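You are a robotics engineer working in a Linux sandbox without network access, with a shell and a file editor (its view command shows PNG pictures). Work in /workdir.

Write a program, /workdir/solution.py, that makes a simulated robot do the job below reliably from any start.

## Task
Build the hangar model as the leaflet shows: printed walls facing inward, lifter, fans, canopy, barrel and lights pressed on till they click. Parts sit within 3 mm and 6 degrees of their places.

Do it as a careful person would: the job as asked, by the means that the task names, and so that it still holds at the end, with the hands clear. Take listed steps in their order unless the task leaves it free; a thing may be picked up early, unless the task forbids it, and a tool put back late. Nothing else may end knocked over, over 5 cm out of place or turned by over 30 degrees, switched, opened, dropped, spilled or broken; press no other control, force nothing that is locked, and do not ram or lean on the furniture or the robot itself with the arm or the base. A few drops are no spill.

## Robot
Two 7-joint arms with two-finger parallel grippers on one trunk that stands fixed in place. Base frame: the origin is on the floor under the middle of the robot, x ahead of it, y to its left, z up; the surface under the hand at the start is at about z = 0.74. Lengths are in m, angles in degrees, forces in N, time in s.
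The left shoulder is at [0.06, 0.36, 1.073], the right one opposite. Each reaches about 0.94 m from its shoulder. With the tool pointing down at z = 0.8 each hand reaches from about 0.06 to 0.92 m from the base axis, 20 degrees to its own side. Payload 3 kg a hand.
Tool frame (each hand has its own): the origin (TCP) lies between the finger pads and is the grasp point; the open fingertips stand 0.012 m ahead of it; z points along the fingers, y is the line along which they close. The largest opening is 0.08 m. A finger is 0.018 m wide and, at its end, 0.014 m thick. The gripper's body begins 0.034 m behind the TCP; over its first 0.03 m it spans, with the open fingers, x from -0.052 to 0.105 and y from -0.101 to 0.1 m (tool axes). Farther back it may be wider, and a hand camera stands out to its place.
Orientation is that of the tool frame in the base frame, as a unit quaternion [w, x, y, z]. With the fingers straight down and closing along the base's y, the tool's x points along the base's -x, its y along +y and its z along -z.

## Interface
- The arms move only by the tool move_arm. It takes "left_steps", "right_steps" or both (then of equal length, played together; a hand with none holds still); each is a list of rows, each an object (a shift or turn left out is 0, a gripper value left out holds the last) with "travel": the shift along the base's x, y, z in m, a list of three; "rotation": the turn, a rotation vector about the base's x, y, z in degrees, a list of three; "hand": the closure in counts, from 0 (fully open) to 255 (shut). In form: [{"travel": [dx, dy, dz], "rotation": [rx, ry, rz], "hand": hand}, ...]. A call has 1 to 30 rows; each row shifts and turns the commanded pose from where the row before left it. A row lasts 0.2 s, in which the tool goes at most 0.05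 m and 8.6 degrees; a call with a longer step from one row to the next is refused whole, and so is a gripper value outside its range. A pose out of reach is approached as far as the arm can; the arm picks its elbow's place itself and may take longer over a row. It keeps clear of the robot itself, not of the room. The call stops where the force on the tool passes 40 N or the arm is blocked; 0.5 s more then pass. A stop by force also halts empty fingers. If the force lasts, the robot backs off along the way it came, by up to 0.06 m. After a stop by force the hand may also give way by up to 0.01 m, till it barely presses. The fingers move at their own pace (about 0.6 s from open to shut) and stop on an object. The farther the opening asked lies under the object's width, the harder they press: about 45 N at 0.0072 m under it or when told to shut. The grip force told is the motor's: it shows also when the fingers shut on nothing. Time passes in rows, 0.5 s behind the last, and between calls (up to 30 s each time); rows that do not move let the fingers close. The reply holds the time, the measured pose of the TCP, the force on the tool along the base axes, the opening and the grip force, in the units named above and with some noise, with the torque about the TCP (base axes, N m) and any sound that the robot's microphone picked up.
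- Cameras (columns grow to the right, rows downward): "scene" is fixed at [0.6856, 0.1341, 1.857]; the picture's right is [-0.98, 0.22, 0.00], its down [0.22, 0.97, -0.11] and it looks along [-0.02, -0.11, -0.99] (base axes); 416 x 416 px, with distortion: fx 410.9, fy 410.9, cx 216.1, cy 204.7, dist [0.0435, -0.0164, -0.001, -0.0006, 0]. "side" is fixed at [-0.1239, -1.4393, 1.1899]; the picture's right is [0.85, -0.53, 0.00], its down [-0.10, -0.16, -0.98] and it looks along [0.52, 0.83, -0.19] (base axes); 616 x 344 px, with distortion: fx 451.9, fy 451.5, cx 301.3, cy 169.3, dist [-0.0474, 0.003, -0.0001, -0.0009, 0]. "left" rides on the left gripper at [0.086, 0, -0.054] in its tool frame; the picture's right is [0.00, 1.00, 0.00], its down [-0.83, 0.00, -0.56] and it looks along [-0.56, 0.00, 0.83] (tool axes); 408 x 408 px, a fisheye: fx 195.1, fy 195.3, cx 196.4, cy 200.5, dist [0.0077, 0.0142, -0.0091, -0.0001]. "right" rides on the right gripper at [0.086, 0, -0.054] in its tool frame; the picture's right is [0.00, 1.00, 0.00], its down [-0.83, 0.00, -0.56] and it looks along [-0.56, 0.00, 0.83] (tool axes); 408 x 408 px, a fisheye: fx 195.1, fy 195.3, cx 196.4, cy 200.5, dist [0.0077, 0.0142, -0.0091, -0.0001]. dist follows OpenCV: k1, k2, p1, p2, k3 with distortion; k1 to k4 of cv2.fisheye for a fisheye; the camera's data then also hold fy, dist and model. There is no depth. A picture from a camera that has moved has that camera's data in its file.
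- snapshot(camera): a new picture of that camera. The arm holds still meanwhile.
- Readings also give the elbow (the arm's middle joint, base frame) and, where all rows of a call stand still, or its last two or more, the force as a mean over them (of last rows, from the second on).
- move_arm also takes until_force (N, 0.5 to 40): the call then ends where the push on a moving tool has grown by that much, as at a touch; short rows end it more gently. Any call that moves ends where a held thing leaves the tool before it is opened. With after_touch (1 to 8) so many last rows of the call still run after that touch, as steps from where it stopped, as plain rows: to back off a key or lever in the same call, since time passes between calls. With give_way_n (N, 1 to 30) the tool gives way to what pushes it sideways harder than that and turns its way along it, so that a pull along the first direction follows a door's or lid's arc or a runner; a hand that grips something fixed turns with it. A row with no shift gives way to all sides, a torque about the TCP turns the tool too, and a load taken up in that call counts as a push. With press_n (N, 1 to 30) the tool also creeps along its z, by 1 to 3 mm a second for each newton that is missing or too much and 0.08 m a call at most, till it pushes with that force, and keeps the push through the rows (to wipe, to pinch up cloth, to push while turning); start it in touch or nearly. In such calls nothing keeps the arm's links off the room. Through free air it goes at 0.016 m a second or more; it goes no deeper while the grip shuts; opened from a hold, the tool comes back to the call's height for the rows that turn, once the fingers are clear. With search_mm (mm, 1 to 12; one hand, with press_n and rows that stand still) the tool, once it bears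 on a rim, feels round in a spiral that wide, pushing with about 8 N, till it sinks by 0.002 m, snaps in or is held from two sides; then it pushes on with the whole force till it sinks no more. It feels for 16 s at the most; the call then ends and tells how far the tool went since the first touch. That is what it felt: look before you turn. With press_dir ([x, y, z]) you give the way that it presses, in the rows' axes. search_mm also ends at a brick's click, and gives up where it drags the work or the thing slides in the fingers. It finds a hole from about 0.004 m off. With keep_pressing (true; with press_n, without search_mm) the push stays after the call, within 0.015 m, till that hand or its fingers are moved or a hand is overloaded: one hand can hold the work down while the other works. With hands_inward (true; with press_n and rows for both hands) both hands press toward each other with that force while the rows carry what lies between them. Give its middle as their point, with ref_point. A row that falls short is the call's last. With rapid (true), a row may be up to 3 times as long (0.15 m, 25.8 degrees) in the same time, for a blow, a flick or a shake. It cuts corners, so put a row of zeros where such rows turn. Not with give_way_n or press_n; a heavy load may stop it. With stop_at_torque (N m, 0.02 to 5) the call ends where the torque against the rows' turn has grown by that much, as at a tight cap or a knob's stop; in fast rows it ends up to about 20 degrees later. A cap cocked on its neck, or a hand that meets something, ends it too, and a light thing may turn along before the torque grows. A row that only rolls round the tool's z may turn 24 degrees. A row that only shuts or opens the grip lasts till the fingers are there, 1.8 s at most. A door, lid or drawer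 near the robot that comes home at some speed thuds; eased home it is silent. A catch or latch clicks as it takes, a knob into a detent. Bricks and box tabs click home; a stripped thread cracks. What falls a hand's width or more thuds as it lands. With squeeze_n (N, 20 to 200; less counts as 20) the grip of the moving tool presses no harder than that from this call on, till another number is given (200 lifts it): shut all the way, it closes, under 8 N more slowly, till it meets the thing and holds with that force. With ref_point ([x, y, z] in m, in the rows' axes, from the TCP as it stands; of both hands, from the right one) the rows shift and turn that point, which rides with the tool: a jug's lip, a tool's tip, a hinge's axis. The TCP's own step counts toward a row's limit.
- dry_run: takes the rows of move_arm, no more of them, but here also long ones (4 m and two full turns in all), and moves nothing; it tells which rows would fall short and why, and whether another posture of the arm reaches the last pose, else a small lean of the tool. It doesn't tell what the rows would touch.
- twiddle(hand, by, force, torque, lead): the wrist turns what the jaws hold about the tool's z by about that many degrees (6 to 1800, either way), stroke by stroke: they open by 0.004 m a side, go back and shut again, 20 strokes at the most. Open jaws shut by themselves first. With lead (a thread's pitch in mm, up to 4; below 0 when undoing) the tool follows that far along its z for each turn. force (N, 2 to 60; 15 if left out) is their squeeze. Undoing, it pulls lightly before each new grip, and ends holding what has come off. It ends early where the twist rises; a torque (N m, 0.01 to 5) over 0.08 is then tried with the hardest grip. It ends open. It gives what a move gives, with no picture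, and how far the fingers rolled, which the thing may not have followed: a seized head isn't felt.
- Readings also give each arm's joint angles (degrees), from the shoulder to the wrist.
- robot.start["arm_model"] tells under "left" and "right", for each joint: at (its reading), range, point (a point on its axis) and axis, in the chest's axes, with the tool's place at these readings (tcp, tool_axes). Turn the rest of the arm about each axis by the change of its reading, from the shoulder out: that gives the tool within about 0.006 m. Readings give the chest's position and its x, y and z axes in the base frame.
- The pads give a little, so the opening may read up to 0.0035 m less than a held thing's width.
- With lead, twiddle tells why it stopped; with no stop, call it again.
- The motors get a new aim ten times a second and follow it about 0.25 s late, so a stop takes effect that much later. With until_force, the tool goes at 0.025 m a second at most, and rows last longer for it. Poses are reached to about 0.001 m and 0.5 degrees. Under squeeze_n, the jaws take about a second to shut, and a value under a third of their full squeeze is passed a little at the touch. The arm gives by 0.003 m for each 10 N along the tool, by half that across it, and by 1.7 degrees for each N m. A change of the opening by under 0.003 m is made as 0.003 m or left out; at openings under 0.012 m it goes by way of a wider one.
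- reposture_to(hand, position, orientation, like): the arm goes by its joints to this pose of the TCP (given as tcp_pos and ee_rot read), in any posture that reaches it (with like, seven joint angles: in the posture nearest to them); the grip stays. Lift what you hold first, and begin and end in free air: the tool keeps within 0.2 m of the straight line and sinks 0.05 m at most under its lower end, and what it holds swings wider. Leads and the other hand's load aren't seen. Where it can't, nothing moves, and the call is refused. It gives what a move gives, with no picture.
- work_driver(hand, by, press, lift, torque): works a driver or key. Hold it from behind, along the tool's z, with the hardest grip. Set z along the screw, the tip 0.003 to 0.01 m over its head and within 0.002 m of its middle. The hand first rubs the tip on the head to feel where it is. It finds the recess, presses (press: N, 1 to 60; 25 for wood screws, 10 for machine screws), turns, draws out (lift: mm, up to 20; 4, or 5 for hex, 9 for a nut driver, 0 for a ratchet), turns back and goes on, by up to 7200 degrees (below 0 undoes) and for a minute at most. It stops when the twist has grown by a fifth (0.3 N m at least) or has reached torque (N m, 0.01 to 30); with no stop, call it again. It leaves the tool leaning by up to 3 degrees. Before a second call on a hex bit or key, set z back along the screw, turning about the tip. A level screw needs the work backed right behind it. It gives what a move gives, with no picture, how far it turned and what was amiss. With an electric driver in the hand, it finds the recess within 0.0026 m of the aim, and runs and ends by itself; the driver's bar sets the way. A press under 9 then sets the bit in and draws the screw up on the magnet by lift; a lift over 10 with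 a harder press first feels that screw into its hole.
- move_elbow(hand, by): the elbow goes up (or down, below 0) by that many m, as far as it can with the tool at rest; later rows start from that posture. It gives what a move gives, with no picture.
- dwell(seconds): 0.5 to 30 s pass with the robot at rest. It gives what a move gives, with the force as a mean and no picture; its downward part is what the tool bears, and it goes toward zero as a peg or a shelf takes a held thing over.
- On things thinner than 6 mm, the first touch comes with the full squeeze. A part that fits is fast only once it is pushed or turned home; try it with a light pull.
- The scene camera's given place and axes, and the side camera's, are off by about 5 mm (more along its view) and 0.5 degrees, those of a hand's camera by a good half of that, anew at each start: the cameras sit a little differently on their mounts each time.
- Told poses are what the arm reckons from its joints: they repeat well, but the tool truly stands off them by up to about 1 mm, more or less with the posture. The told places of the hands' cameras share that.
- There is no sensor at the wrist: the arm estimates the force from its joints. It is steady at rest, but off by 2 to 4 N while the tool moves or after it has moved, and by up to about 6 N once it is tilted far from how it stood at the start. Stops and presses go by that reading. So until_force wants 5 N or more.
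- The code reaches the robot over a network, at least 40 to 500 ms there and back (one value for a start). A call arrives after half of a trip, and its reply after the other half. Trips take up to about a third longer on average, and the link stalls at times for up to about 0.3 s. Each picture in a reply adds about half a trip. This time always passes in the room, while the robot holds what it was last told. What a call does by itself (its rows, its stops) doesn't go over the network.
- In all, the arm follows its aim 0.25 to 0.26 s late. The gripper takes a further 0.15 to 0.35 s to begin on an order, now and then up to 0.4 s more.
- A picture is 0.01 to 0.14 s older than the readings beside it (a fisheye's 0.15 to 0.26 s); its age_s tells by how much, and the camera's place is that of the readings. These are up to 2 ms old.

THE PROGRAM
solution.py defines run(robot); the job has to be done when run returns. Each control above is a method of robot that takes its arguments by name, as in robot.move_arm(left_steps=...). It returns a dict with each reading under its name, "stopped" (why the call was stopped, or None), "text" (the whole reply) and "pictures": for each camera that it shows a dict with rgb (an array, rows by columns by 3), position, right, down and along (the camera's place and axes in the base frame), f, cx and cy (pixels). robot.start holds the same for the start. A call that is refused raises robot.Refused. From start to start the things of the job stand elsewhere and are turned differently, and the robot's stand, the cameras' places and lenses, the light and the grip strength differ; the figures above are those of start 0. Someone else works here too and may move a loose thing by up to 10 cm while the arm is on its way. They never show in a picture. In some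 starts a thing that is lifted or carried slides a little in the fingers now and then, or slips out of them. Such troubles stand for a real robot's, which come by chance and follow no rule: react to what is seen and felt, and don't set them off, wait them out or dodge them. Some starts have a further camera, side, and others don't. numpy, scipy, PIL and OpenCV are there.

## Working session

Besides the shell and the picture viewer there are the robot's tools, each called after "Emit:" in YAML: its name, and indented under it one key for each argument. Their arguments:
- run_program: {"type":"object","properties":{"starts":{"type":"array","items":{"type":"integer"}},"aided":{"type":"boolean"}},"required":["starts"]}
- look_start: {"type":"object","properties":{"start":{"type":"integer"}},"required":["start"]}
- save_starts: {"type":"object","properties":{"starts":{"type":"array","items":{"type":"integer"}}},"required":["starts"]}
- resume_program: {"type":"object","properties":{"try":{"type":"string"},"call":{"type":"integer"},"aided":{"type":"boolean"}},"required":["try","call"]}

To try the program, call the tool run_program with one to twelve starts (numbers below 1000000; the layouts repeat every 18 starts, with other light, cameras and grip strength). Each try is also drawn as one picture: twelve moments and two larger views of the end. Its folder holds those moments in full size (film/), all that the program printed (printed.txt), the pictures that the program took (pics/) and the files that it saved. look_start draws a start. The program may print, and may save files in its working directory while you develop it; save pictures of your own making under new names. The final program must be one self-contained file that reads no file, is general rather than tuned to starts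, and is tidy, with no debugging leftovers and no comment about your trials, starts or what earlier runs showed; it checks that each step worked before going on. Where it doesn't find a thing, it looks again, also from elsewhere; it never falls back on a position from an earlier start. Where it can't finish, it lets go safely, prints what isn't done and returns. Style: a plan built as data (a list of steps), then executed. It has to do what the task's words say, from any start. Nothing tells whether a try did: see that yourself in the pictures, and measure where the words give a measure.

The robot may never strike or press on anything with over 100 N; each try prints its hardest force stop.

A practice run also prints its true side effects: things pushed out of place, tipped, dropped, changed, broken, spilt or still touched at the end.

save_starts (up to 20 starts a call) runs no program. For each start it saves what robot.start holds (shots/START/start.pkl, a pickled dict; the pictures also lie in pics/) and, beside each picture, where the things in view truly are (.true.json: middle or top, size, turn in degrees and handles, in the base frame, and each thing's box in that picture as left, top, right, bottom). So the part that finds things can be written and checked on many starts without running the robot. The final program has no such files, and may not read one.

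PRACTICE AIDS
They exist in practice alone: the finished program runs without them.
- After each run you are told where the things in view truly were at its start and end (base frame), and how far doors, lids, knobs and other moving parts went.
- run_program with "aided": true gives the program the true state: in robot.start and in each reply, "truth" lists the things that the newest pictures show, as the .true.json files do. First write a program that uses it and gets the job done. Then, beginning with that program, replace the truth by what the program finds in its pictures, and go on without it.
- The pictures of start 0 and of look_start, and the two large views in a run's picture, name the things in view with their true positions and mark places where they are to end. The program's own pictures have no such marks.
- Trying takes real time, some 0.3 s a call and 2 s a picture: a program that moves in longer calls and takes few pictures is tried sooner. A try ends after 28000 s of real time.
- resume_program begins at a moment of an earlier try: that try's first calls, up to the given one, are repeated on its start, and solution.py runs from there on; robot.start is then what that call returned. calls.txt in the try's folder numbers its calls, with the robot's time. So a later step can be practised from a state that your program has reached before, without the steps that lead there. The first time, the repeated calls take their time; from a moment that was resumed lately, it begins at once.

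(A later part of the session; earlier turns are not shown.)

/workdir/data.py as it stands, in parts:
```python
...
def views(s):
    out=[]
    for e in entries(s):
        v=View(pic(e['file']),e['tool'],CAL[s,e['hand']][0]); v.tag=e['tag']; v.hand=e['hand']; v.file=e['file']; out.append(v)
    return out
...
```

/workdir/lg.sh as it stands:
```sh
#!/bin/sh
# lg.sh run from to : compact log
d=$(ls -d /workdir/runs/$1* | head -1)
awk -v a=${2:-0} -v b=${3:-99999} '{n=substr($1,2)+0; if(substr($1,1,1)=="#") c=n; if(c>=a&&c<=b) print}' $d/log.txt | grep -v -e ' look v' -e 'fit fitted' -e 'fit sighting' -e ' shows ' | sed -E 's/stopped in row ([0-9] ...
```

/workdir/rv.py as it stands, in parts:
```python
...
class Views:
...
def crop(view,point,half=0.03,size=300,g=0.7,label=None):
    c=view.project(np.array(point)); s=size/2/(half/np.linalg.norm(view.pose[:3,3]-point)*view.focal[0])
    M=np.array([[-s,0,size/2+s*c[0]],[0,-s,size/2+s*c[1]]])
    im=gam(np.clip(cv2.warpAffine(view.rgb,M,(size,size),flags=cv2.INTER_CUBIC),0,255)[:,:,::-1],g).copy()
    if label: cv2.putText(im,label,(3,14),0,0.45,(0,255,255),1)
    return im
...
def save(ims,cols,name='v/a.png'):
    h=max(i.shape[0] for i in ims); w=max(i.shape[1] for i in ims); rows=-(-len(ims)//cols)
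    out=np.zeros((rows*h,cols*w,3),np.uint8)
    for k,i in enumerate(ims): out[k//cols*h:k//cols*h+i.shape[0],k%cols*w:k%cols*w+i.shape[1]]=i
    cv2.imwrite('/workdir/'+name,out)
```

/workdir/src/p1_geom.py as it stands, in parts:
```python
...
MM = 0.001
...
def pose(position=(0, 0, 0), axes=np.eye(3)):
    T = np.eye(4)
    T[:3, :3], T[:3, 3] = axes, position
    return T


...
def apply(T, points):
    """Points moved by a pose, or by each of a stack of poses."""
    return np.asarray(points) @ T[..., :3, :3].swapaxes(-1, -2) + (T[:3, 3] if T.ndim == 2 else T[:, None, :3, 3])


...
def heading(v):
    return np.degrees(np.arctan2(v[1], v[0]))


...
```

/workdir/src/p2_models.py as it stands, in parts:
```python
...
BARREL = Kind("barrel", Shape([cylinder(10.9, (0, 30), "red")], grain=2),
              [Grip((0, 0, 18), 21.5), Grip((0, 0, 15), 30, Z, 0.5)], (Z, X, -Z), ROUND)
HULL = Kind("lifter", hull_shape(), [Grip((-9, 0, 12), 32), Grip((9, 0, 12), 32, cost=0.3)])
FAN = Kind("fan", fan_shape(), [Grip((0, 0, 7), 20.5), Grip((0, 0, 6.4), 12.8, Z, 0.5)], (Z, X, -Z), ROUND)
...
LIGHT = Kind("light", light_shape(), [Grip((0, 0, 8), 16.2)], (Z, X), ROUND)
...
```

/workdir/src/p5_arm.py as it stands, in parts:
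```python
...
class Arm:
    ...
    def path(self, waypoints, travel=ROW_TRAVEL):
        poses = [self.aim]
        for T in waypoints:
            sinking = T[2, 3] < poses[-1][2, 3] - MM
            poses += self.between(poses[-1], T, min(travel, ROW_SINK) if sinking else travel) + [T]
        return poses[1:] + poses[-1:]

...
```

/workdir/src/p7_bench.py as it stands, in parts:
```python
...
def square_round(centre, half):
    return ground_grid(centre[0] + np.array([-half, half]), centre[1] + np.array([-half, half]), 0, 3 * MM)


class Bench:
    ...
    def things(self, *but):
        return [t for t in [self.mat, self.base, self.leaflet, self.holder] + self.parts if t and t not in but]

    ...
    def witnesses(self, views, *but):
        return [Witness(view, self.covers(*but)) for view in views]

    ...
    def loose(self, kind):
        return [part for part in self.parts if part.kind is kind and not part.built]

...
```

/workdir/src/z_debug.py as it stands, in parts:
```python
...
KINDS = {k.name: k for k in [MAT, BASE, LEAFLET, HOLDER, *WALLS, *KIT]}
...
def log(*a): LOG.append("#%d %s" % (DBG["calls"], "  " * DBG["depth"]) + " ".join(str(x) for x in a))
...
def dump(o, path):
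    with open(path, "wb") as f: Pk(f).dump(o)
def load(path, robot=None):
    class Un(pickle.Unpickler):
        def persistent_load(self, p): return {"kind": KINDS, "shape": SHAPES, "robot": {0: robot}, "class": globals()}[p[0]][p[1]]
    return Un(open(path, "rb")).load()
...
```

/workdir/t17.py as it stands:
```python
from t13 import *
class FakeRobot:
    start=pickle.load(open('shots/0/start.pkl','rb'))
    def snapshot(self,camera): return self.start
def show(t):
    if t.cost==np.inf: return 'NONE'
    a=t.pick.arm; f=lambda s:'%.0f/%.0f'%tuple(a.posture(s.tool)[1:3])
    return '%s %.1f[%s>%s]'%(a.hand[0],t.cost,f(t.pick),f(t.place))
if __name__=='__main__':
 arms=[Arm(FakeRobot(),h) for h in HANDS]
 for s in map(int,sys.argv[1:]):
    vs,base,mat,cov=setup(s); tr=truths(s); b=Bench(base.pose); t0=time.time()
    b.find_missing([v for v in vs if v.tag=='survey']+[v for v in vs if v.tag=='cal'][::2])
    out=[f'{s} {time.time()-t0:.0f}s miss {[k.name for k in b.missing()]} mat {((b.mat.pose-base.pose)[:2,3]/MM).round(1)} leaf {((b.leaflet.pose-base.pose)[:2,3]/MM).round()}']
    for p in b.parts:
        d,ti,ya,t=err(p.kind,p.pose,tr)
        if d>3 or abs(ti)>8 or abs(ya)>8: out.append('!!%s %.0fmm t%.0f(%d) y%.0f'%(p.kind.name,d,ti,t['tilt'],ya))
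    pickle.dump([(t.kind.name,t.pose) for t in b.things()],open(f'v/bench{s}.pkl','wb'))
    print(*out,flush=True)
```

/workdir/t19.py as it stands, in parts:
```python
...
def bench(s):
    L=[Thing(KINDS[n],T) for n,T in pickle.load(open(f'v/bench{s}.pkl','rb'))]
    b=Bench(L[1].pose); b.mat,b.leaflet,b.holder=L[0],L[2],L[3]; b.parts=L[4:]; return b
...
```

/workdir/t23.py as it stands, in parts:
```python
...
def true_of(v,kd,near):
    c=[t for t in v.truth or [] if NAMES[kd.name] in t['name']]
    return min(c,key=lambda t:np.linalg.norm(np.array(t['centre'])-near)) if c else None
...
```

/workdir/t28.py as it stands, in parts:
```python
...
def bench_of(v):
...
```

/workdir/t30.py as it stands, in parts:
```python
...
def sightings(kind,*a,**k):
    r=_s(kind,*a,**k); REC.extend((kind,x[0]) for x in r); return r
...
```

```bash
cd /workdir && cat > t33.py <<'EOF'
from t19 import *
def P(T): return "(%.1f %.1f %.1f y%.1f t%.1f)" % (*T[:3, 3] / MM, heading(T[:3, 0]), np.degrees(np.arccos(np.clip((T[2, 2]), -1, 1))))
for s in (13,15):
    b=bench(s)
    print(s,*[t.kind.name+P(t.pose) for t in b.things()],sep='\n  ')
EOF
python3 t33.py; ./lg.sh 015_start28 698 730 200 | head -40
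```

```text
13
  mat(763.5 11.0 750.0 y-89.9 t0.0)
  base(763.3 11.7 767.0 y-89.9 t0.2)
  leaflet(945.3 55.7 740.0 y-90.0 t0.0)
  holder(798.2 285.1 750.1 y89.7 t0.0)
  window wall(850.2 284.8 756.1 y-90.3 t0.0)
  pipe wall(798.2 285.1 756.1 y-90.3 t0.0)
  door wall(746.2 285.3 756.1 y-90.3 t0.0)
  rail(837.0 -263.1 750.3 y-89.8 t0.0)
  lifter(618.8 -201.2 750.1 y3.7 t0.0)
  pillar(739.6 171.7 750.1 y81.2 t0.0)
  pillar(526.6 156.8 751.0 y-137.7 t90.0)
  pillar(675.4 285.5 750.1 y121.6 t0.0)
  pillar(907.1 359.1 750.0 y60.4 t0.0)
  barrel(804.5 -338.3 750.0 y-179.1 t0.0)
  canopy(737.4 -362.3 750.0 y1.1 t0.0)
  light(685.3 -373.7 750.0 y36.8 t0.0)
  light(751.5 -135.8 750.0 y7.3 t0.0)
  fan(721.3 -312.1 750.0 y-20.2 t0.0)
  fan(744.2 -137.0 760.4 y134.9 t90.0)
15
  mat(662.5 -39.7 750.0 y-90.0 t0.0)
  base(663.0 -39.6 765.4 y-89.9 t0.0)
  leaflet(841.0 -39.6 740.0 y-90.0 t0.0)
  holder(697.8 235.5 749.7 y90.1 t0.0)
  window wall(749.8 235.6 755.7 y-89.9 t0.0)
  pipe wall(697.8 235.5 755.7 y-89.9 t0.0)
  door wall(645.8 235.4 755.7 y-89.9 t0.0)
  rail(735.5 -314.6 749.9 y-89.9 t0.0)
  lifter(580.8 -266.7 749.9 y73.1 t0.0)
  pillar(577.2 126.2 749.9 y166.8 t0.0)
  pillar(576.6 261.2 749.9 y159.4 t0.0)
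  pillar(807.2 189.8 749.9 y-167.7 t0.0)
  pillar(506.4 -59.4 750.9 y-96.6 t90.0)
  barrel(739.5 -470.6 750.8 y-82.6 t90.0)
  light(561.2 -188.8 749.9 y179.3 t0.0)
  light(550.6 -382.6 750.0 y-127.7 t0.0)
  canopy(819.0 -381.3 745.9 y85.8 t31.0)
  fan(599.0 -414.9 750.0 y-98.3 t0.0)
  fan(639.2 -384.8 750.0 y123.7 t0.0)
#698 = True 0.1s
#698 STEP 15 light(-95, -35, 80) clock 1439
#698 study light(760.5 145.7 758.0 y-45.7 t90.0)
#699 . l 4 [0. 0. 0.] hand=0 -> [ 389.3 338.7 1002.5] F [-1.3, -0.6, -1.0] op79.9 
#700 . r 19 [-331.56 -148.9 93.5 ] -> [ 389. -339.3 1001.8] F [0.5, 1.3, 1.7] op31.8 
#701 . l 30 [ 403.71 -128.58 -195.54] -> [793.4 210.3 806.8] F [-0.7, -1.4, 0.1] op79.9 
#702 . l 2 [0. 0. 0.] -> [793.2 210.4 806.5] F [-0.7, -1.7, 0.2] op79.9 
#704 . l 12 [ -10.65 -155.41 41.85] -> [783.1 54.6 848.4] F [-0.4, -1.1, 1.8] op79.9 
#706 . l 10 [ 66.44 73.18 -17.76] -> [849.8 127.8 830.9] F [0.5, -1.7, 1.5] op79.9 
#707 follow light(760.5 145.7 758.0 y-45.7 t90.0) [v217 v218 v219]
#707 = True 0.5s
#707 plan light(749.0 163.4 758.0 y-86.2 t90.0) (630.0 1.4 846.7 y-91.3 t0.1) next_transfer
#707 make_room light(749.0 163.4 758.0 y-86.2 t90.0) (630.0 1.4 846.7 y-91.3 t0.1)
#707 plan light(749.0 163.4 758.0 y-86.2 t90.0) (630.0 1.4 846.7 y-91.3 t0.1) drag
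#707 TROUBLE there is no way to take the light
#707 free_hands
#707 look_at_base
#708 . l 25 [-459.5 210.81 171.45] -> [ 390.4 339.1 1002. ] F [-0.5, -1.8, 0.0] op79.9 
#709 . r 22 [273.49 284.71 -72.07] -> [662.6 -54.9 929.6] F [-0.5, 1.4, 3.3] op31.8 
#710 study light(749.0 163.4 758.0 y-86.2 t90.0)
#711 . l 4 [0. 0. 0.] hand=0 -> [ 390.5 339. 1002.1] F [-1.1, -1.6, 0.6] op79.9 
#712 . r 20 [-273.49 -284.71 72.07] -> [ 389.4 -339.3 1002.1] F [0.0, 1.8, 2.9] op31.8 
#713 . l 30 [ 431.36 -114.92 -195.54] -> [821.6 224.5 806.5] F [0.8, -2.0, 1.8] op79.9 
#714 . l 2 [0. 0. 0.] -> [821.5 224.4 806.2] F [0.8, -1.9, 1.6] op79.9 
#716 . l 12 [ -64.63 -142.3 40.47] -> [757.4 82.2 846.4] F [0.3, -1.3, 2.2] op79.9 
#718 . l 10 [ 88.14 45.6 -16.38] -> [845.5 128.4 830.1] F [0.9, -2.5, 2.2] op79.9 
#719 follow light(749.0 163.4 758.0 y-86.2 t90.0) [v221 v222 v223]
#719 = True 1.2s
#720 . l 4 [0. 0. 0.] hand=0 -> [845.5 128.4 830.1] F [0.8, -2.4, 2.3] op79.9 
#721 . l 15 [-125.89 -236.47 41.54] -> [ 720.1 -108.7 871.2] F [-0.4, -0.6, 0.6] op79.9 
#723 . l 11 [-15.86 158.35 -1.83] -> [703.8 49.8 870.3] F [-0.3, -1.1, 2.3] op79.9 
#725 . l 9 [ 63.89 -74.43 1.85] -> [768.5 -24.9 871.6] F [-0.4, -1.9, 0.9] op79.9 
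#726 follow light(685.0 28.9 773.0 y150.4 t89.7) [v224 v225 v226]
#726 = True 0.8s
#726 plan light(683.4 25.7 772.9 y-92.6 t90.0) (629.8 1.2 845.0 y-91.2 t0.2) next_transfer
#726 make_room light(683.4 25.7 772.9 y-92.6 t90.0) (629.8 1.2 845.0 y-91.2 t0.2)
#726 plan light(683.4 25.7 772.9 y-92.6 t90.0) (629.8 1.2 845.0 y-91.2 t0.2) drag
#726 TROUBLE there is no way to take the light
#726 free_hands
#726 look_at_base
```

```bash
cd /workdir && cat > t34.py <<'EOF'
exec(open('rv.py').read())
V=Views('015_start28')
ims=[]
for k,p in ((217,(.749,.163,.758)),(218,(.749,.163,.758)),(219,(.749,.163,.758)),(224,(.684,.026,.773)),(225,(.684,.026,.773)),(226,(.684,.026,.773))):
    ims.append(crop(V[k],np.array(p),0.04,330,label=str(k)))
save(ims,3)
EOF
python3 t34.py; grep -A22 PARTS runs/015_start28/log.txt | head -24; grep -n "light" runs/015_start28/log.txt | grep -v "fit \|shows" | head -30 | cut -c1-150
```

```text
#70 PARTS 
      mat(662.6 -90.4 750.0 y-90.0 t0.0) 
      base(663.4 -91.2 765.4 y-90.3 t0.2) 
      leaflet(840.1 -90.5 740.0 y-90.0 t0.0) 
      holder(696.9 184.4 749.8 y90.0 t0.0) 
      window wall(748.9 184.4 755.7 y-90.0 t0.0) 
      pipe wall(696.9 184.4 755.8 y-90.0 t0.0) 
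      door wall(644.9 184.3 755.8 y-90.0 t0.0) 
      rail(734.9 -365.4 750.0 y-90.1 t0.0) 
      lifter(571.7 -293.0 749.9 y-100.6 t0.0) 
      pillar(539.8 -56.0 749.7 y-85.4 t0.0) 
      pillar(544.1 -7.0 749.9 y-29.5 t0.0) 
      pillar(529.5 191.0 749.8 y-174.1 t0.0) 
      pillar(587.4 286.7 750.0 y117.0 t0.0) 
      barrel(873.1 -433.1 750.8 y73.9 t90.0) 
      light(610.5 -395.6 749.9 y-4.7 t0.0) 
      canopy(623.4 -500.9 752.8 y16.4 t90.0) 
      fan(618.3 -451.0 750.0 y-16.3 t0.0) 
      fan(547.4 -196.3 750.0 y113.3 t0.0) 
      light(760.5 145.7 758.0 y-45.7 t90.0)
#70 STEP 0 barrel(-50, 20, 0) clock 160
#70 study barrel(873.1 -433.1 750.8 y73.9 t90.0)
#71   . r move 4 [0. 0. 0.] hand=0 -> [ 698.5 -161.8  923.8] F [-0.6, 1.4, 1.5] op79.9   
93:      light(610.5 -395.6 749.9 y-4.7 t0.0) 
97:      light(760.5 145.7 758.0 y-45.7 t90.0)
3580:#670 STEP 14 light(95, 60, 80) clock 1390
3581:#670 study light(610.5 -395.6 749.9 y-4.7 t0.0)
3589:#677   follow light(610.5 -395.6 749.9 y-4.7 t0.0) [v208 v209 v210]
3591:#677 plan light(610.8 -396.2 749.9 y-27.8 t0.0) (720.1 -190.8 845.7 y-91.4 t0.1) next_transfer
3593:#679 pick light(610.8 -396.2 749.9 y-27.8 t0.0) right(610.8 -396.2 766.4 y-177.8 t0.0) c0.5 op32
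3738:#698 STEP 15 light(-95, -35, 80) clock 1439
3739:#698 study light(760.5 145.7 758.0 y-45.7 t90.0)
3749:#707   follow light(760.5 145.7 758.0 y-45.7 t90.0) [v217 v218 v219]
3751:#707 plan light(749.0 163.4 758.0 y-86.2 t90.0) (630.0 1.4 846.7 y-91.3 t0.1) next_transfer
3752:#707 make_room light(749.0 163.4 758.0 y-86.2 t90.0) (630.0 1.4 846.7 y-91.3 t0.1)
3753:#707   plan light(749.0 163.4 758.0 y-86.2 t90.0) (630.0 1.4 846.7 y-91.3 t0.1) drag
3754:#707   TROUBLE there is no way to take the light
3760:#710 study light(749.0 163.4 758.0 y-86.2 t90.0)
3770:#719   follow light(749.0 163.4 758.0 y-86.2 t90.0) [v221 v222 v223]
3779:#726   follow light(685.0 28.9 773.0 y150.4 t89.7) [v224 v225 v226]
3781:#726 plan light(683.4 25.7 772.9 y-92.6 t90.0) (629.8 1.2 845.0 y-91.2 t0.2) next_transfer
3782:#726 make_room light(683.4 25.7 772.9 y-92.6 t90.0) (629.8 1.2 845.0 y-91.2 t0.2)
3783:#726   plan light(683.4 25.7 772.9 y-92.6 t90.0) (629.8 1.2 845.0 y-91.2 t0.2) drag
3784:#726   TROUBLE there is no way to take the light
3790:#729 study light(683.4 25.7 772.9 y-92.6 t90.0)
3799:#737   follow light(683.4 25.7 772.9 y-92.6 t90.0) [v228 v229 v230]
3801:#737 plan light(694.1 24.7 773.4 y98.0 t90.0) (629.6 0.8 845.5 y-91.3 t0.3) next_transfer
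3802:#737 make_room light(694.1 24.7 773.4 y98.0 t90.0) (629.6 0.8 845.5 y-91.3 t0.3)
3803:#737   plan light(694.1 24.7 773.4 y98.0 t90.0) (629.6 0.8 845.5 y-91.3 t0.3) drag
3804:#737   TROUBLE there is no way to take the light
3810:#740 study light(694.1 24.7 773.4 y98.0 t90.0)
3819:#748   follow light(694.1 24.7 773.4 y98.0 t90.0) [v232 v233 v234]
3828:#755   follow light(736.3 24.2 773.3 y-94.5 t90.0) [v235 v236 v237]
```

View /workdir/v/a.png

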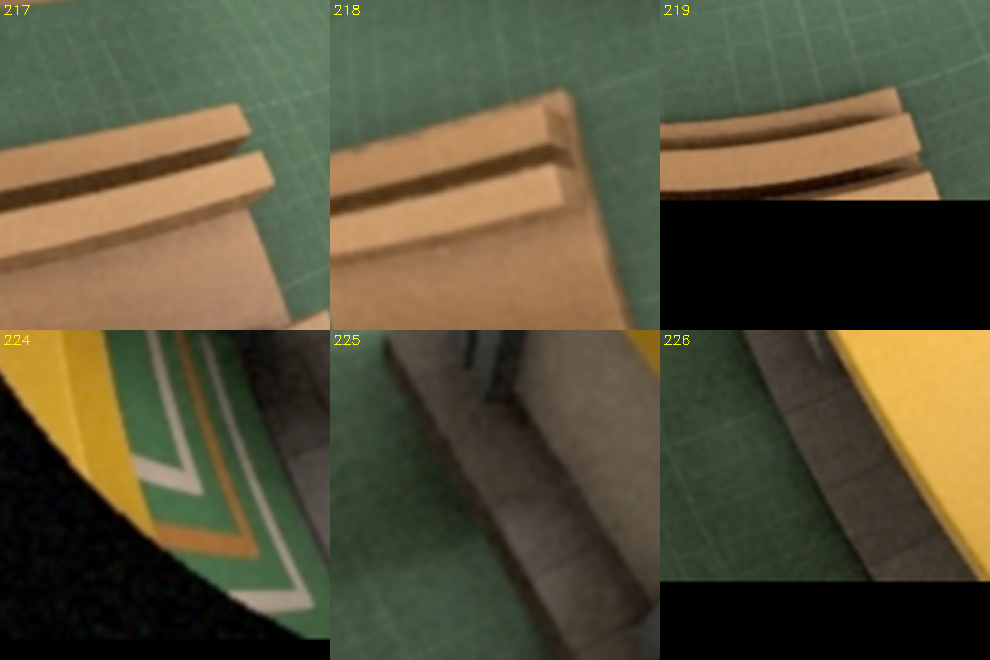

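```bash
cd /workdir && cat src/p4_find.py
```

```text
# ---------------------------------------------------------------- finding the base

TABLE_Z = 0.74
PLATE_Z = TABLE_Z + 0.026


def ground_grid(xs, ys, z, cell):
    x, y = np.meshgrid(np.arange(*xs, cell), np.arange(*ys, cell), indexing="ij")
    return np.stack([x, y, np.full(x.shape, z)], -1)


def level_at(z, slack=1 * MM, lean=0.003):
    return lambda T: np.r_[(T[2, 3] - z) / slack, T[2, :2] / lean]


def peaks(image, spacing, count):
    """Flat indices of the highest local maxima above zero."""
    tops = np.flatnonzero((image >= cv2.dilate(image, np.ones((2 * spacing + 1,) * 2))) & (image > 0))
    return tops[np.argsort(-image.ravel()[tops])[:count]]


def find_base(view):
    """Finds the plate by its yellow ring and white arrow. Gives its pose, or None."""
    cell, eye = 1.5 * MM, view.pose[:3, 3]
    grid = ground_grid(eye[0] + np.array([-0.4, 0.4]), eye[1] + np.array([-0.4, 0.4]), PLATE_Z, cell)
    pixels = view.project(grid)
    yellow = np.log(sample(view.rgb, pixels) + 30) @ np.float32([0.5, 0.5, -1])
    lines = np.clip(cv2.GaussianBlur(yellow, (0, 0), 1) - cv2.GaussianBlur(yellow, (0, 0), 5), -0.05, 0.05)
    ring = cv2.circle(np.zeros((81, 81), np.float32), (40, 40), round(RING_RADIUS * MM / cell), 1, 1)
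    arrow = np.array([(88, -29, 0), (88, -19, 0), (92, -24, 0), (97, -24, 0), (92, -41, 0), (92, -7, 0)]) * MM
    for centre in grid.reshape(-1, 3)[peaks(cv2.filter2D(lines * view.framed(pixels), -1, ring), 10, 3)]:
        guesses = [pose(centre) @ turn(Z, yaw) @ pose(-np.r_[RING_CENTRE, 0] * MM) for yaw in range(360)]
        white = np.log(sample(view.rgb, view.project(np.array([apply(T, arrow) for T in guesses]))).min(-1) + 30)
        T, _ = fit_edges([view], BASE.shape, guesses[(white @ [1, 1, 1, 1, -2, -2]).argmax()],
                         level_at(PLATE_Z, 1 * MM, 0.001), (6, 4, 3))
        T, share = fit_edges([view], BASE.shape, T)
        if share > BASE_SHARE:
            return T
    return None


BASE_SHARE = 0.36


def calibrate(views, base):
    """The camera's true place on its mount, from views of the plate. Gives it with the plate's pose."""
    fits = [fit_edges([view], BASE.shape, base, reaches=(8, 6, 4, 3, 2, 1.5, 1.5)) for view in views]
    seen = [(view.pose, inverse(view.pose) @ T) for view, (T, share) in zip(views, fits) if share > BASE_SHARE]
    if len(seen) < 4:
        return None

    def residuals(x):
        correction, T = nudged(np.eye(4), x[:6]), nudged(base, x[6:])
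        misses = [twist_between(T, told @ correction @ plate) / np.repeat([0.4 * MM, 0.002], 3) for told, plate in seen]
        return np.concatenate(misses + [x[:6] / np.repeat([4 * MM, 0.008], 3), level_at(PLATE_Z)(T)])

    best = least_squares(residuals, np.zeros(12), x_scale=MM, loss="soft_l1", f_scale=2)
    return (nudged(np.eye(4), best.x[:6]), nudged(base, best.x[6:])) if np.abs(best.fun).mean() < 2 else None


# ---------------------------------------------------------------- finding the parts

@dataclass(eq=False)
class Thing:
    kind: Kind
    pose: np.ndarray
    built: bool = False

    @property
    def centre(self):
        return apply(self.pose, self.kind.shape.centre)

    @property
    def cover(self):
        return self.kind.shape, self.pose

    def overlaps(self, other):
        return other.kind.shape.distance(apply(inverse(other.pose) @ self.pose, self.kind.shape.skin)).min() < -3 * MM


class Floor:
    """The table with the level slabs that lie on it."""

    def __init__(self, slabs):
        self.slabs = [(inverse(slab.pose), slab.kind.shape.solids[0].corners.max(0), slab.pose[2, 3]) for slab in slabs]

    def height(self, points):
        z = np.full(points.shape[:-1], TABLE_Z)
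        for back, half, top in self.slabs:
            local = np.abs(apply(back, points))
            z[(local[..., 0] < half[0]) & (local[..., 1] < half[1])] = top
        return z

    def lowered(self, points, poses):
        """The poses raised or lowered till the points just touch."""
        placed, poses = apply(poses, points), poses.copy()
        poses[..., 2, 3] += (self.height(placed) - placed[..., 2]).max(-1)
        return poses

    def rests(self, shape, T):
        """How the thing may lie at about this pose: level or, across a step, leaning."""
        ground = self.height(apply(T, shape.edge))
        found = [self.lowered(shape.edge, T)]
        if np.ptp(ground) == 0:
            return found
        middle = np.average(shape.skin, 0, np.linalg.norm(shape.patch, axis=1))
        outward = unit(shape.edge[ground < ground.max()].mean(0) - shape.edge[ground == ground.max()].mean(0))
        ways = [np.zeros(3)] + [turn(Z, a)[:3, 0] for a in range(0, 360, 30)]
        for weight in (middle, middle + outward * 0.15 * shape.radius):
            T = found[0]
            for step in [3 * MM] * 6 + [1 * MM] * 4:
                poses = np.array([swung(T, way * step / shape.radius, apply(T, middle)) for way in ways])
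                poses = self.lowered(shape.edge, poses)
                T = poses[apply(poses, [weight])[:, 0, 2].argmin()]
            if all(gap(T, other)[1] > 2 for other in found):
                found.append(T)
        return found


def resting(shape, T, slack=1):
    """A prior that keeps the height, within some slack, and unless the thing leans its tilt."""
    up, height = T[2, :3], apply(T, shape.centre)[2]
    play = 1 if np.abs(up).max() > 0.9999 else 8
    spread = 0.15 * MM * np.r_[slack, [play / shape.radius / 4] * 2]
    return lambda S: np.r_[apply(S, shape.centre)[2] - height, S[:2, :3] @ up] / spread


class Witness:
    """A view's evidence for the paints of a shape, with what is known to be something else left out."""

    def __init__(self, view, covers):
        self.view, self.covers, self.mask, self.layers = view.behind(covers), covers, view.mask(covers), {}
        self.weight = 0.6 * self.mask + 0.4 * view.mask([])

    def says(self, paint, pixels):
        if paint not in self.layers:
            self.layers[paint] = cv2.merge([self.view.evidence(paint) * self.mask, self.weight])
        return sample(self.layers[paint], pixels)


def ground_evidence(witnesses, paint, grid):
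    total = 0
    for witness in witnesses:
        nearness = np.linalg.norm(grid - witness.view.pose[:3, 3], axis=-1, keepdims=True) ** -3
        total = total + nearness * witness.says(paint, witness.view.project(grid))
    return np.float32(total[..., 0] / (total[..., 1] + 1))


def paint_score(witnesses, shape, poses, count=None):
    """For each pose: the evidence summed over the shape's pixels, and the number of these pixels."""
    chosen = np.random.default_rng(0).permutation(len(shape.skin))[:count]
    total = np.zeros((len(poses), 2))
    for paint in set(shape.paint[chosen]) - {None}:
        index = chosen[shape.paint[chosen] == paint]
        for witness in witnesses:
            to_camera = np.float32(inverse(witness.view.pose) @ poses)
            points = apply(to_camera, np.float32(shape.skin[index]))
            facing = -(np.float32(shape.patch[index]) @ to_camera[:, :3, :3].swapaxes(1, 2) * points).sum(-1)
            area = np.maximum(facing, 0) * (points ** 2).sum(-1) ** -1.5 * witness.view.focal.prod()
            total += (witness.says(paint, witness.view.pixels(points)) * area[..., None]).sum(1)
    return total.T * len(shape.skin) / len(chosen)


def spun(poses, angles, pivots, places):
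    """Poses turned about upright lines through the pivots, which then go to the places."""
    moves = np.tile(np.eye(4), (len(angles), 1, 1))
    moves[:, :3, :3] = Rotation.from_rotvec(np.outer(angles, Z)).as_matrix()
    moves[:, :2, 3] = (places - (moves[:, :3, :3] @ pivots[..., None])[..., 0])[:, :2]
    return moves @ poses


def differs(kind, A, B):
    shape, angle = kind.shape, gap(A, B)[1]
    if A[:3, 2] @ B[:3, 2] > 0.9:
        angle = abs(wrapped(angle * kind.fold)) / kind.fold
    return angle > 35 or np.linalg.norm(apply(A, shape.centre) - apply(B, shape.centre)) > 0.015


def distinct(kind, poses, scores, count):
    kept = []
    for k in np.argsort(-scores)[:400]:
        if scores[k] > 0 and len(kept) < count and all(differs(kind, poses[k], T) for T in kept):
            kept.append(poses[k])
    return kept


def guesses(kind, up, witnesses, floor, grid, count, rng):
    """Poses with this axis up that fit the paints, drawn at random from where the paints show and then improved."""
    shape = kind.shape
    rest = swung(np.eye(4), swing_onto(up, Z), shape.centre)
    rest[2, 3] -= apply(rest, shape.corners)[:, 2].min()
    skin, facing = apply(rest, shape.skin), np.where(np.isin(shape.paint, ("dark", None)), -1, unit(shape.patch) @ up)
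    upward = facing > facing.max() - 0.5
    middle = apply(rest, shape.centre) * (1, 1, 0)
    foot = apply(inverse(rest), [middle] if shape.radius < 0.05 else apply(rest, shape.corners) * (1, 1, 0))
    drawn = []
    for paint in sorted(set(shape.paint[upward])):
        points = skin[upward & (shape.paint == paint)]
        cells = np.dstack([grid[..., :2], floor.height(grid) + 0.9 * points[:, 2].mean()])
        shown = np.maximum(ground_evidence(witnesses, paint, cells) + 0.3, 0) ** 2
        odds = np.float64(shown / (cv2.GaussianBlur(shown, (0, 0), 5) + 0.05)).ravel() + 1e-9
        places = rng.choice(cells.reshape(-1, 3), count * int(100 + 5 * shape.radius / MM), p=odds / odds.sum())
        drawn.append(spun(rest, rng.uniform(0, 2 * np.pi, len(places)), rng.choice(points, len(places)), places))
    poses = floor.lowered(foot, np.concatenate(drawn))
    score, area = paint_score(witnesses, shape, poses, 80)
    poses = np.array(distinct(kind, poses, score + 0.5 * area, count))
    for step in (6, 6, 4, 3, 2, 1.2, 0.8) * (len(poses) > 0):
        tries = np.repeat(poses, 24, 0)
        noise = rng.normal(0, step * MM, (len(tries), 3)) * (np.arange(len(tries)) % 24 > 0)[:, None]
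        pivots = apply(tries, [shape.centre])[:, 0]
        tries = floor.lowered(foot, spun(tries, 2 * noise[:, 2] / shape.radius, pivots, pivots + noise))
        scores = paint_score(witnesses, shape, tries, 200)[0].reshape(-1, 24)
        poses = tries[24 * np.arange(len(poses)) + scores.argmax(1)]
    return list(poses)


@dataclass
class Sighting:
    pose: np.ndarray
    paint: float
    edges: float
    merit: float = 0.0

    @property
    def quality(self):
        return self.paint + 2 * self.edges

    @property
    def sound(self):
        return self.quality > 0.85 and self.edges > 0.25


def sightings(kind, witnesses, floor, grid, count=1):
    """Up to count things of the kind on the grid. Each is a list of readings of its pose, the likeliest first."""
    shape, rng, found = kind.shape, np.random.default_rng(1), []
    poses = np.array([T for up in kind.ups for T in guesses(kind, up, witnesses, floor, grid, 6 + 4 * count, rng)])
    if not len(poses):
        return []
    score, area = paint_score(witnesses, shape, poses)
    centres, left = apply(poses, [shape.centre])[:, 0], score > 0
    for other, T in witnesses[0].covers:
        left &= other.distance(apply(inverse(T) @ poses, shape.skin[::8])).min(1) > -3 * MM
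    while left.any() and len(found) < count + 2:
        best = np.where(left, score / (area + 50), 0).argmax()
        rivals = left & (np.linalg.norm((centres - centres[best])[:, :2], axis=1) < max(0.02, 0.7 * shape.radius))
        left &= ~rivals
        sizes = [paint_score([witness], shape, poses[[best]], 200)[1, 0] for witness in witnesses]
        near = [witnesses[k] for k in np.argsort(sizes)[::-1][:3]]
        kept = distinct(kind, poses, np.where(rivals, score - 0.5 * score[rivals].max(), 0), 12)
        found.append(judged(kind, near, [rest for T in kept for rest in floor.rests(shape, T)]))
    return sorted(found, key=lambda readings: -readings[0].quality)[:count]


def socket_evidence(views, T):
    """How strongly the views show a hole in the middle of a round part's underside; below 0 where it is blank."""
    total = 0.0
    for view in views:
        facing = unit(T[:3, 3] - view.pose[:3, 3]) @ T[:3, 2]
        hole, rim = (view.colours(apply(T, np.vstack([circle(r, 0, n=12) for r in radii]) * MM)).sum(1)
                     for radii in ((0.8, 1.8), (4.5, 5.5)))
        if facing > 0.25 and len(hole) == len(rim) == 24:
            total += facing * min(1 - np.percentile(hole, 20) / np.median(rim) - 0.1, 0.1)
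    return total


def judged(kind, witnesses, poses):
    """Fits each pose to the edges and sorts the results by how well they explain the pictures."""
    shape, views = kind.shape, [witness.view for witness in witnesses]

    def reverse(T):
        return swung(T, np.pi * T[:3, 0], apply(T, shape.centre))

    if kind is PILLAR:
        poses = [T @ turn(Z, a) for T in poses for a in (range(0, 90, 15) if T[2, 2] > 0.9 else [0])]
    fits = [fit_edges(views, shape, T, resting(shape, T), (4, 3, 2, 1.5)) for T in poses]
    if kind is BARREL:
        fits = [(max(T, reverse(T), key=lambda S: socket_evidence(views, S)), share) for T, share in fits]
    elif kind.fold == ROUND:
        T = reverse(max(fits, key=lambda fit: fit[1])[0])
        fits.append(fit_edges(views, shape, T, resting(shape, T), (2, 1.5)))
    score, area = paint_score(witnesses, shape, np.array([T for T, _ in fits]))
    readings = [Sighting(T, s / (a + 1), share, 0.5 * s / (area.max() + 1) + share)
                for (T, share), s, a in zip(fits, score, area)]
    return sorted(readings, key=lambda reading: -reading.merit)
```

```bash
cd /workdir; cat t28.py | head -40; cat t30.py; sed -n 1,125p src/p3_vision.py
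```

```text
# regression: locate on logged study triples vs truth
exec(open('t23.py').read().split("if __name__=='__main__':\n")[0])
import re,time
def bench_of(v):
    b=Bench([T for k,T,_ in v.things if k is BASE][0])
    for k,T,bu in v.things:
        t=Thing(k,T.copy(),bu)
        if k is MAT: b.mat=t
        elif k is LEAFLET: b.leaflet=t
        elif k is HOLDER: b.holder=t
        elif k is not BASE: b.parts.append(t)
    return b
if __name__=='__main__':
 for pat in sys.argv[1:]:
  for d in sorted(glob.glob('runs/'+pat)):
    if not os.path.exists(d+'/views.pkl'): continue
    V=Views(os.path.basename(d)); out=[]; seen=set()
    for m in re.finditer(r'(?:locate|follow) (\w+)\((\S+) (\S+) (\S+) .*\[v(\d+) v(\d+) v(\d+)\]',open(d+'/log.txt').read()):
        kd=KINDS[m[1]]; p=np.float64(m.groups()[1:4])*MM; vs=[V[int(k)] for k in m.groups()[4:]]
        key=(m[1],*np.int32(p[:2]*40))
        if key in seen: continue
        seen.add(key)
        b=bench_of(vs[0]); part=min(b.loose(kd),key=lambda t:np.linalg.norm(t.pose[:3,3]-p)); t0=time.time()
        f=sightings(kd,b.witnesses(vs,part),b.floor,square_round(part.centre,.04))
        if not f: out.append(m[1][:3]+' none'); continue
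        s=f[0][0]; t=true_of(vs[0],kd,part.centre)
        if not t: continue
        out.append('%s v%s e%.1f t%.0f/%d p%.2f s%.2f'%(m[1][:3],m[5],np.linalg.norm(apply(s.pose,kd.shape.centre)-t['centre'])/MM,np.degrees(np.arccos(np.clip(s.pose[2,2],-1,1))),t['tilt'],s.paint,s.edges)+(' h%.2f/%.2f'%(socket_evidence(vs,s.pose),socket_evidence(vs,swung(s.pose,np.pi*s.pose[:3,0],apply(s.pose,kd.shape.centre)))) if kd in (BARREL,FAN) else '')+(' %.0fs'%(time.time()-t0) if time.time()-t0>3 else ''))
    print(d[5:],' | '.join(out),flush=True)
# survey regression on logged runs
exec(open('t28.py').read().split("if __name__=='__main__':\n for")[0])
_s=sightings
REC=[]
def sightings(kind,*a,**k):
    r=_s(kind,*a,**k); REC.extend((kind,x[0]) for x in r); return r
for pat in sys.argv[1:]:
  for d in sorted(glob.glob('runs/'+pat)):
    if not os.path.exists(d+'/views.pkl'): continue
    V=Views(os.path.basename(d)); st=sorted(glob.glob(d+'/state0_*.pkl'))
    if not st: continue
    B=load(st[0]); arms={a.hand:a for a in B.arms}; vs=[]
    for h in HANDS:
        ks=[k for k in range(len(V)) if V.raw[k]['hand']==h]
        cal=[k for k in ks if V.raw[k]['tag']=='calibrate']; sw=[k for k in ks if k>cal[-1]][:4]
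        for k in cal[::2]+sw:
            v=V[k]; v.pose=v.tool@arms[h].mount; v.grey=arms[h].grey; vs.append(v)
    b=Bench(B.bench.base.pose); REC.clear(); t0=time.time(); b.find_missing(vs)
    out=[d[5:],'%.0fs'%(time.time()-t0),'miss',[k.name for k in b.missing()]]
    for kd,s in REC:
        c=apply(s.pose,kd.shape.centre); ts=[t for t in (true_of(v,kd,c) for v in vs) if t]
        e=min([np.linalg.norm(t['centre']-c)/MM for t in ts]+[999]); used=any(p.pose is s.pose for p in b.parts)
        if (e<10)!=used or (e<10 and s.quality<1.1) or (e>10 and s.quality>0.8): out.append('\n    %s e%.0f p%.2f s%.2f %s %s'%(kd.name,e,s.paint,s.edges,P(s.pose),'USED' if used else ''))
    print(*out,flush=True)


# ---------------------------------------------------------------- pictures

# Mean and spread of log red/green, log blue/green and log brightness, with the plate's grey as the unit.
PAINTS = {
    "green": ((-0.40, -0.17, -0.30), (0.06, 0.04, 0.45)),
    "wood": ((0.22, -0.33, 0.10), (0.045, 0.06, 0.40)),
    "grey": ((0.00, 0.01, 0.05), (0.035, 0.04, 0.25)),
    "pale": ((0.05, -0.06, 0.10), (0.07, 0.08, 0.40)),
    "white": ((0.03, -0.04, 0.58), (0.06, 0.06, 0.25)),
    "dark": ((-0.02, -0.10, -0.90), (0.11, 0.09, 0.35)),
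    "iron": ((0.00, -0.11, -0.65), (0.09, 0.08, 0.35)),
    "slate": ((-0.15, 0.09, -0.75), (0.08, 0.08, 0.40)),
    "blue": ((-0.45, 0.40, -0.30), (0.15, 0.11, 0.40)),
    "red": ((0.75, -0.16, -0.30), (0.20, 0.08, 0.45)),
    "orange": ((0.48, -0.60, -0.30), (0.10, 0.18, 0.40)),
    "amber": ((0.36, -0.90, 0.10), (0.08, 0.27, 0.30)),
    "yellow": ((0.20, -1.10, 0.10), (0.06, 0.20, 0.40)),
    "leaf": ((-0.35, -0.37, -0.70), (0.15, 0.07, 0.35)),
}
GROUNDS = ("green", "wood", "grey")


def told_camera_pose(picture):
    u, _, v = np.linalg.svd(np.array([picture["right"], picture["down"], picture["along"]], float).T)
    return pose(picture["position"], u @ v)


class View:
    """A picture with its camera. Covers are (shape, pose) of what may stand in front of things."""

    def __init__(self, picture, tool, mount, opening=0.08, grey=100.0):
        self.tool, self.pose, self.grey = tool, tool @ mount, grey
        self.likenesses = {}
        self.focal = np.array([picture["f"], picture.get("fy", picture["f"])], float)
        self.middle = np.array([picture["cx"], picture["cy"]], float)
        self.lens = np.r_[np.asarray(picture.get("dist", []), float), np.zeros(5)]
        self.fisheye = picture.get("model") == "fisheye"
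        self.rgb = cv2.GaussianBlur(np.asarray(picture["rgb"], np.float32), (0, 0), 0.7)
        self.covers = gripper_covers(tool, opening)

    def pixels(self, points):
        """Pixels of points given in the camera's axes."""
        x, y, z = np.moveaxis(points, -1, 0)
        k = self.lens
        if self.fisheye:
            r = np.hypot(x, y) + 1e-12
            angle = np.minimum(np.arctan2(r, z), 1.5)
            a = angle ** 2
            scale = angle * (1 + a * (k[0] + a * (k[1] + a * (k[2] + a * k[3])))) / r
            u, v = x * scale, y * scale
        else:
            x, y = np.clip(x / np.maximum(z, 1e-6), -1.2, 1.2), np.clip(y / np.maximum(z, 1e-6), -1.2, 1.2)
            a = x * x + y * y
            scale = 1 + a * (k[0] + a * (k[1] + a * k[4]))
            u = x * scale + 2 * k[2] * x * y + k[3] * (a + 2 * x * x)
            v = y * scale + 2 * k[3] * x * y + k[2] * (a + 2 * y * y)
        return np.stack([u, v], -1) * self.focal + self.middle

    def project(self, points):
        return self.pixels(apply(inverse(self.pose), points))

    def framed(self, pixels, border=4):
        size = np.array(self.rgb.shape[1::-1])
        inside = ((pixels > border) & (pixels < size - 1 - border)).all(-1)
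        if self.fisheye:
            inside &= np.linalg.norm((pixels - self.middle) / self.focal, axis=-1) < FISHEYE_RIM
        return inside

    def hidden(self, points, shape, T, margin=0.0):
        eye, local = apply(inverse(T), self.pose[:3, 3]), apply(inverse(T), points)
        near = np.linalg.norm(np.cross(unit(local - eye), shape.centre - eye), axis=1) < shape.radius + margin
        if near.any():
            near[near] = shape.hides(eye, local[near], margin)
        return near

    def uncovered(self, points):
        return ~np.any([self.hidden(points, *cover, COVER_MARGIN) for cover in self.covers], 0)

    def behind(self, covers):
        view = copy.copy(self)
        view.covers = self.covers + covers
        return view

    def colours(self, points):
        pixels = self.project(points)
        return sample(self.rgb, pixels[None])[0][self.framed(pixels) & self.uncovered(points)]

    def mask(self, covers):
        """1 where neither the view's own covers nor these are in the picture."""
        mask = np.uint8(self.framed(np.indices(self.rgb.shape[1::-1]).T)).copy()
        for shape, T in self.covers + covers:
            to_camera = inverse(self.pose) @ T
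            for outline in (apply(to_camera, outline) for solid in shape.solids for outline in solid.outlines):
                if outline[:, 2].max() > 0:
                    cv2.fillPoly(mask, [np.int32(np.round(self.pixels(outline)))], 0)
        return np.float32(cv2.erode(mask, np.ones((5, 5))))

    def likeness(self, paint):
        if paint not in self.likenesses:
            mean, spread = np.float32(PAINTS[paint])
            tone = cv2.transform(np.log(self.rgb / np.float32(self.grey) + 0.1),
                                 np.float32([[1, -1, 0], [0, -1, 1], [1 / 3] * 3]))
            self.likenesses[paint] = (1 + (((tone - mean) / spread) ** 2).sum(-1) / 5) ** -4
        return self.likenesses[paint]

    def evidence(self, paint):
        """A picture of how much each pixel speaks for (1) or against (-1) the paint."""
        own, ground = self.likeness(paint), sum(self.likeness(p) for p in GROUNDS if p != paint)
        return np.minimum((own - ground) / (own + ground + 0.03), 0.3 if paint == "dark" else 1)


FISHEYE_RIM = 1.08
COVER_MARGIN = 1.0 * MM


def sample(image, pixels, how=cv2.INTER_LINEAR):
    pixels = np.float32(pixels)
    return cv2.remap(image, pixels[..., 0], pixels[..., 1], how, borderMode=cv2.BORDER_REPLICATE)


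@dataclass
class Matches:
    """Edge points of a shape, each with the edge found for it in a picture."""
```

```bash
cd /workdir && cat > t35.py <<'EOF'
# close-up stats: true vs phantom vs wrong kind
exec(open('t28.py').read().split("if __name__=='__main__':\n for")[0])
R=[]
for pat in sys.argv[2:]:
  for d in sorted(glob.glob('runs/'+pat)):
    if not os.path.exists(d+'/views.pkl'): continue
    V=Views(os.path.basename(d)); seen=set()
    for m in re.finditer(r'(?:locate|follow) (\w+)\((\S+) (\S+) (\S+) .*\[v(\d+) v(\d+) v(\d+)\]',open(d+'/log.txt').read()):
        kd=KINDS[m[1]]; p=np.float64(m.groups()[1:4])*MM; vs=[V[int(k)] for k in m.groups()[4:]]
        key=(m[1],*np.int32(p[:2]*40))
        if key in seen: continue
        seen.add(key)
        b=bench_of(vs[0]); part=min(b.loose(kd),key=lambda t:np.linalg.norm(t.pose[:3,3]-p))
        t=true_of(vs[0],kd,part.centre)
        W=b.witnesses(vs,part)
        def rec(tag,k,f):
            if f:
                s=f[0][0]; c=apply(s.pose,k.shape.centre); ts=[x for x in (true_of(v,k,c) for v in vs) if x]
                e=min([np.linalg.norm(x['centre']-c)/MM for x in ts]+[999])
                R.append((d[5:],int(m[5]),tag,kd.name,k.name,e,s.paint,s.edges,s.pose))
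        rec('own',kd,sightings(kd,W,b.floor,square_round(part.centre,.04)))
        if kd in (LIGHT,FAN,BARREL,HULL):
            for k in (LIGHT,FAN,BARREL):
                if k is not kd: rec('kind',k,sightings(k,W,b.floor,square_round(part.centre,.04)))
        if len(seen)%2==0 or kd in (LIGHT,FAN):
          W=b.witnesses(vs)
          for k in {kd,LIGHT}: rec('ghost',k,sightings(k,W,b.floor,square_round(part.centre,.16)))
    pickle.dump(R,open(sys.argv[1],'wb'))
EOF
export OMP_NUM_THREADS=1; (timeout 560 python3 t35.py v/st1.pkl '015_start*' > /tmp/a.txt 2>&1 & timeout 560 python3 t35.py v/st2.pkl '013_start1*' '013_start4' '014*' '013_start[02358]' > /tmp/b.txt 2>&1; wait); cat /tmp/a.txt /tmp/b.txt | tail; python3 - <<'EOF'
import pickle,numpy as np
R=pickle.load(open('v/st1.pkl','rb'))+pickle.load(open('v/st2.pkl','rb'))
print(len(R),{r[0] for r in R})
for k in ('barrel','lifter','fan','canopy','pillar','rail','light'):
    T=sorted([r for r in R if r[4]==k and r[5]<8],key=lambda r:r[6]+2*r[7]); F=sorted([r for r in R if r[4]==k and r[5]>=8],key=lambda r:-r[6]-2*r[7])
    f=lambda r:'%s/%d:%s(%s) p%.2f s%.2f'%(r[0].split('start')[1],r[1],r[2][0],r[3][:3],r[6],r[7])
    print(k,len(T),len(F),'median',np.median([r[6:8] for r in T],0).round(2)); print('  T',*map(f,T[:6]),sep=' | '); print('  F',*map(f,F[:8]),sep=' | ')
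EOF
```

```text
333 {'013_start11', '013_start8', '013_start13', '015_start28', '013_start5', '013_start3', '013_start14', '015_start20', '015_start31', '013_start17', '013_start10', '015_start18', '015_start22', '015_start21', '013_start4'}
barrel 34 17 median [0.8  0.81]
  T | 21/37:g(bar) p0.41 s0.22 | 3/95:o(bar) p0.77 s0.58 | 11/25:o(bar) p0.79 s0.62 | 28/43:o(bar) p0.78 s0.68 | 3/105:o(bar) p0.80 s0.69 | 11/19:o(bar) p0.83 s0.69
  F | 10/37:o(bar) p0.79 s0.84 | 8/25:o(bar) p0.75 s0.81 | 14/25:g(bar) p0.06 s0.41 | 28/232:k(lig) p0.05 s0.40 | 5/77:k(fan) p0.00 s0.42 | 28/224:k(lig) p0.04 s0.38 | 28/239:k(lig) p0.05 s0.37 | 21/65:k(lif) p-0.03 s0.40
lifter 15 0 median [0.78 0.7 ]
  T | 28/52:o(lif) p0.80 s0.59 | 21/65:o(lif) p0.81 s0.61 | 20/68:o(lif) p0.75 s0.64 | 22/40:o(lif) p0.78 s0.62 | 11/33:o(lif) p0.76 s0.64 | 18/34:o(lif) p0.80 s0.65
  F
fan 33 67 median [0.51 0.63]
  T | 18/55:g(fan) p0.00 s0.00 | 21/75:g(fan) p0.00 s0.00 | 31/43:g(fan) p0.00 s0.00 | 11/41:g(fan) p0.00 s0.00 | 14/41:g(fan) p0.00 s0.00 | 17/50:g(fan) p0.00 s0.00
  F | 21/65:k(lif) p0.64 s0.35 | 22/40:k(lif) p0.65 s0.34 | 20/58:k(lif) p0.52 s0.38 | 17/33:k(lif) p0.56 s0.36 | 4/39:k(lif) p0.62 s0.32 | 20/68:k(lif) p0.62 s0.31 | 28/52:k(lif) p0.59 s0.31 | 10/31:k(bar) p0.07 s0.55
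canopy 13 4 median [0.79 0.79]
  T | 28/80:o(can) p0.40 s0.61 | 28/86:o(can) p0.57 s0.68 | 17/58:o(can) p0.53 s0.79 | 11/57:o(can) p0.84 s0.66 | 21/105:o(can) p0.72 s0.78 | 21/99:o(can) p0.68 s0.80
  F | 28/80:g(can) p0.23 s0.28 | 4/133:g(can) p-0.04 s0.40 | 22/73:g(can) p0.03 s0.31 | 11/57:g(can) p0.04 s0.20
pillar 26 2 median [0.78 0.74]
  T | 22/83:o(pil) p0.65 s0.25 | 28/126:o(pil) p0.82 s0.59 | 28/135:o(pil) p0.80 s0.63 | 21/139:o(pil) p0.78 s0.65 | 21/130:o(pil) p0.75 s0.68 | 31/108:o(pil) p0.53 s0.79
  F | 21/120:g(pil) p0.18 s0.48 | 31/108:g(pil) p0.06 s0.20
rail 2 0 median [0.9  0.75]
  T | 18/143:o(rai) p0.91 s0.72 | 28/199:o(rai) p0.89 s0.77
  F
light 8 112 median [0.4  0.59]
  T | 22/58:g(fan) p-0.00 s0.52 | 11/41:g(fan) p0.00 s0.61 | 28/70:g(fan) p0.38 s0.56 | 20/37:g(bar) p0.00 s0.77 | 18/161:o(lig) p0.42 s0.58 | 28/80:g(can) p0.51 s0.58
  F | 4/125:g(fan) p0.67 s0.58 | 18/101:g(pil) p0.00 s0.83 | 28/235:o(lig) p0.62 s0.46 | 28/232:g(lig) p0.66 s0.39 | 28/208:g(lig) p0.38 s0.51 | 28/217:g(lig) p0.70 s0.35 | 28/232:o(lig) p0.66 s0.36 | 28/239:o(lig) p0.60 s0.39
```

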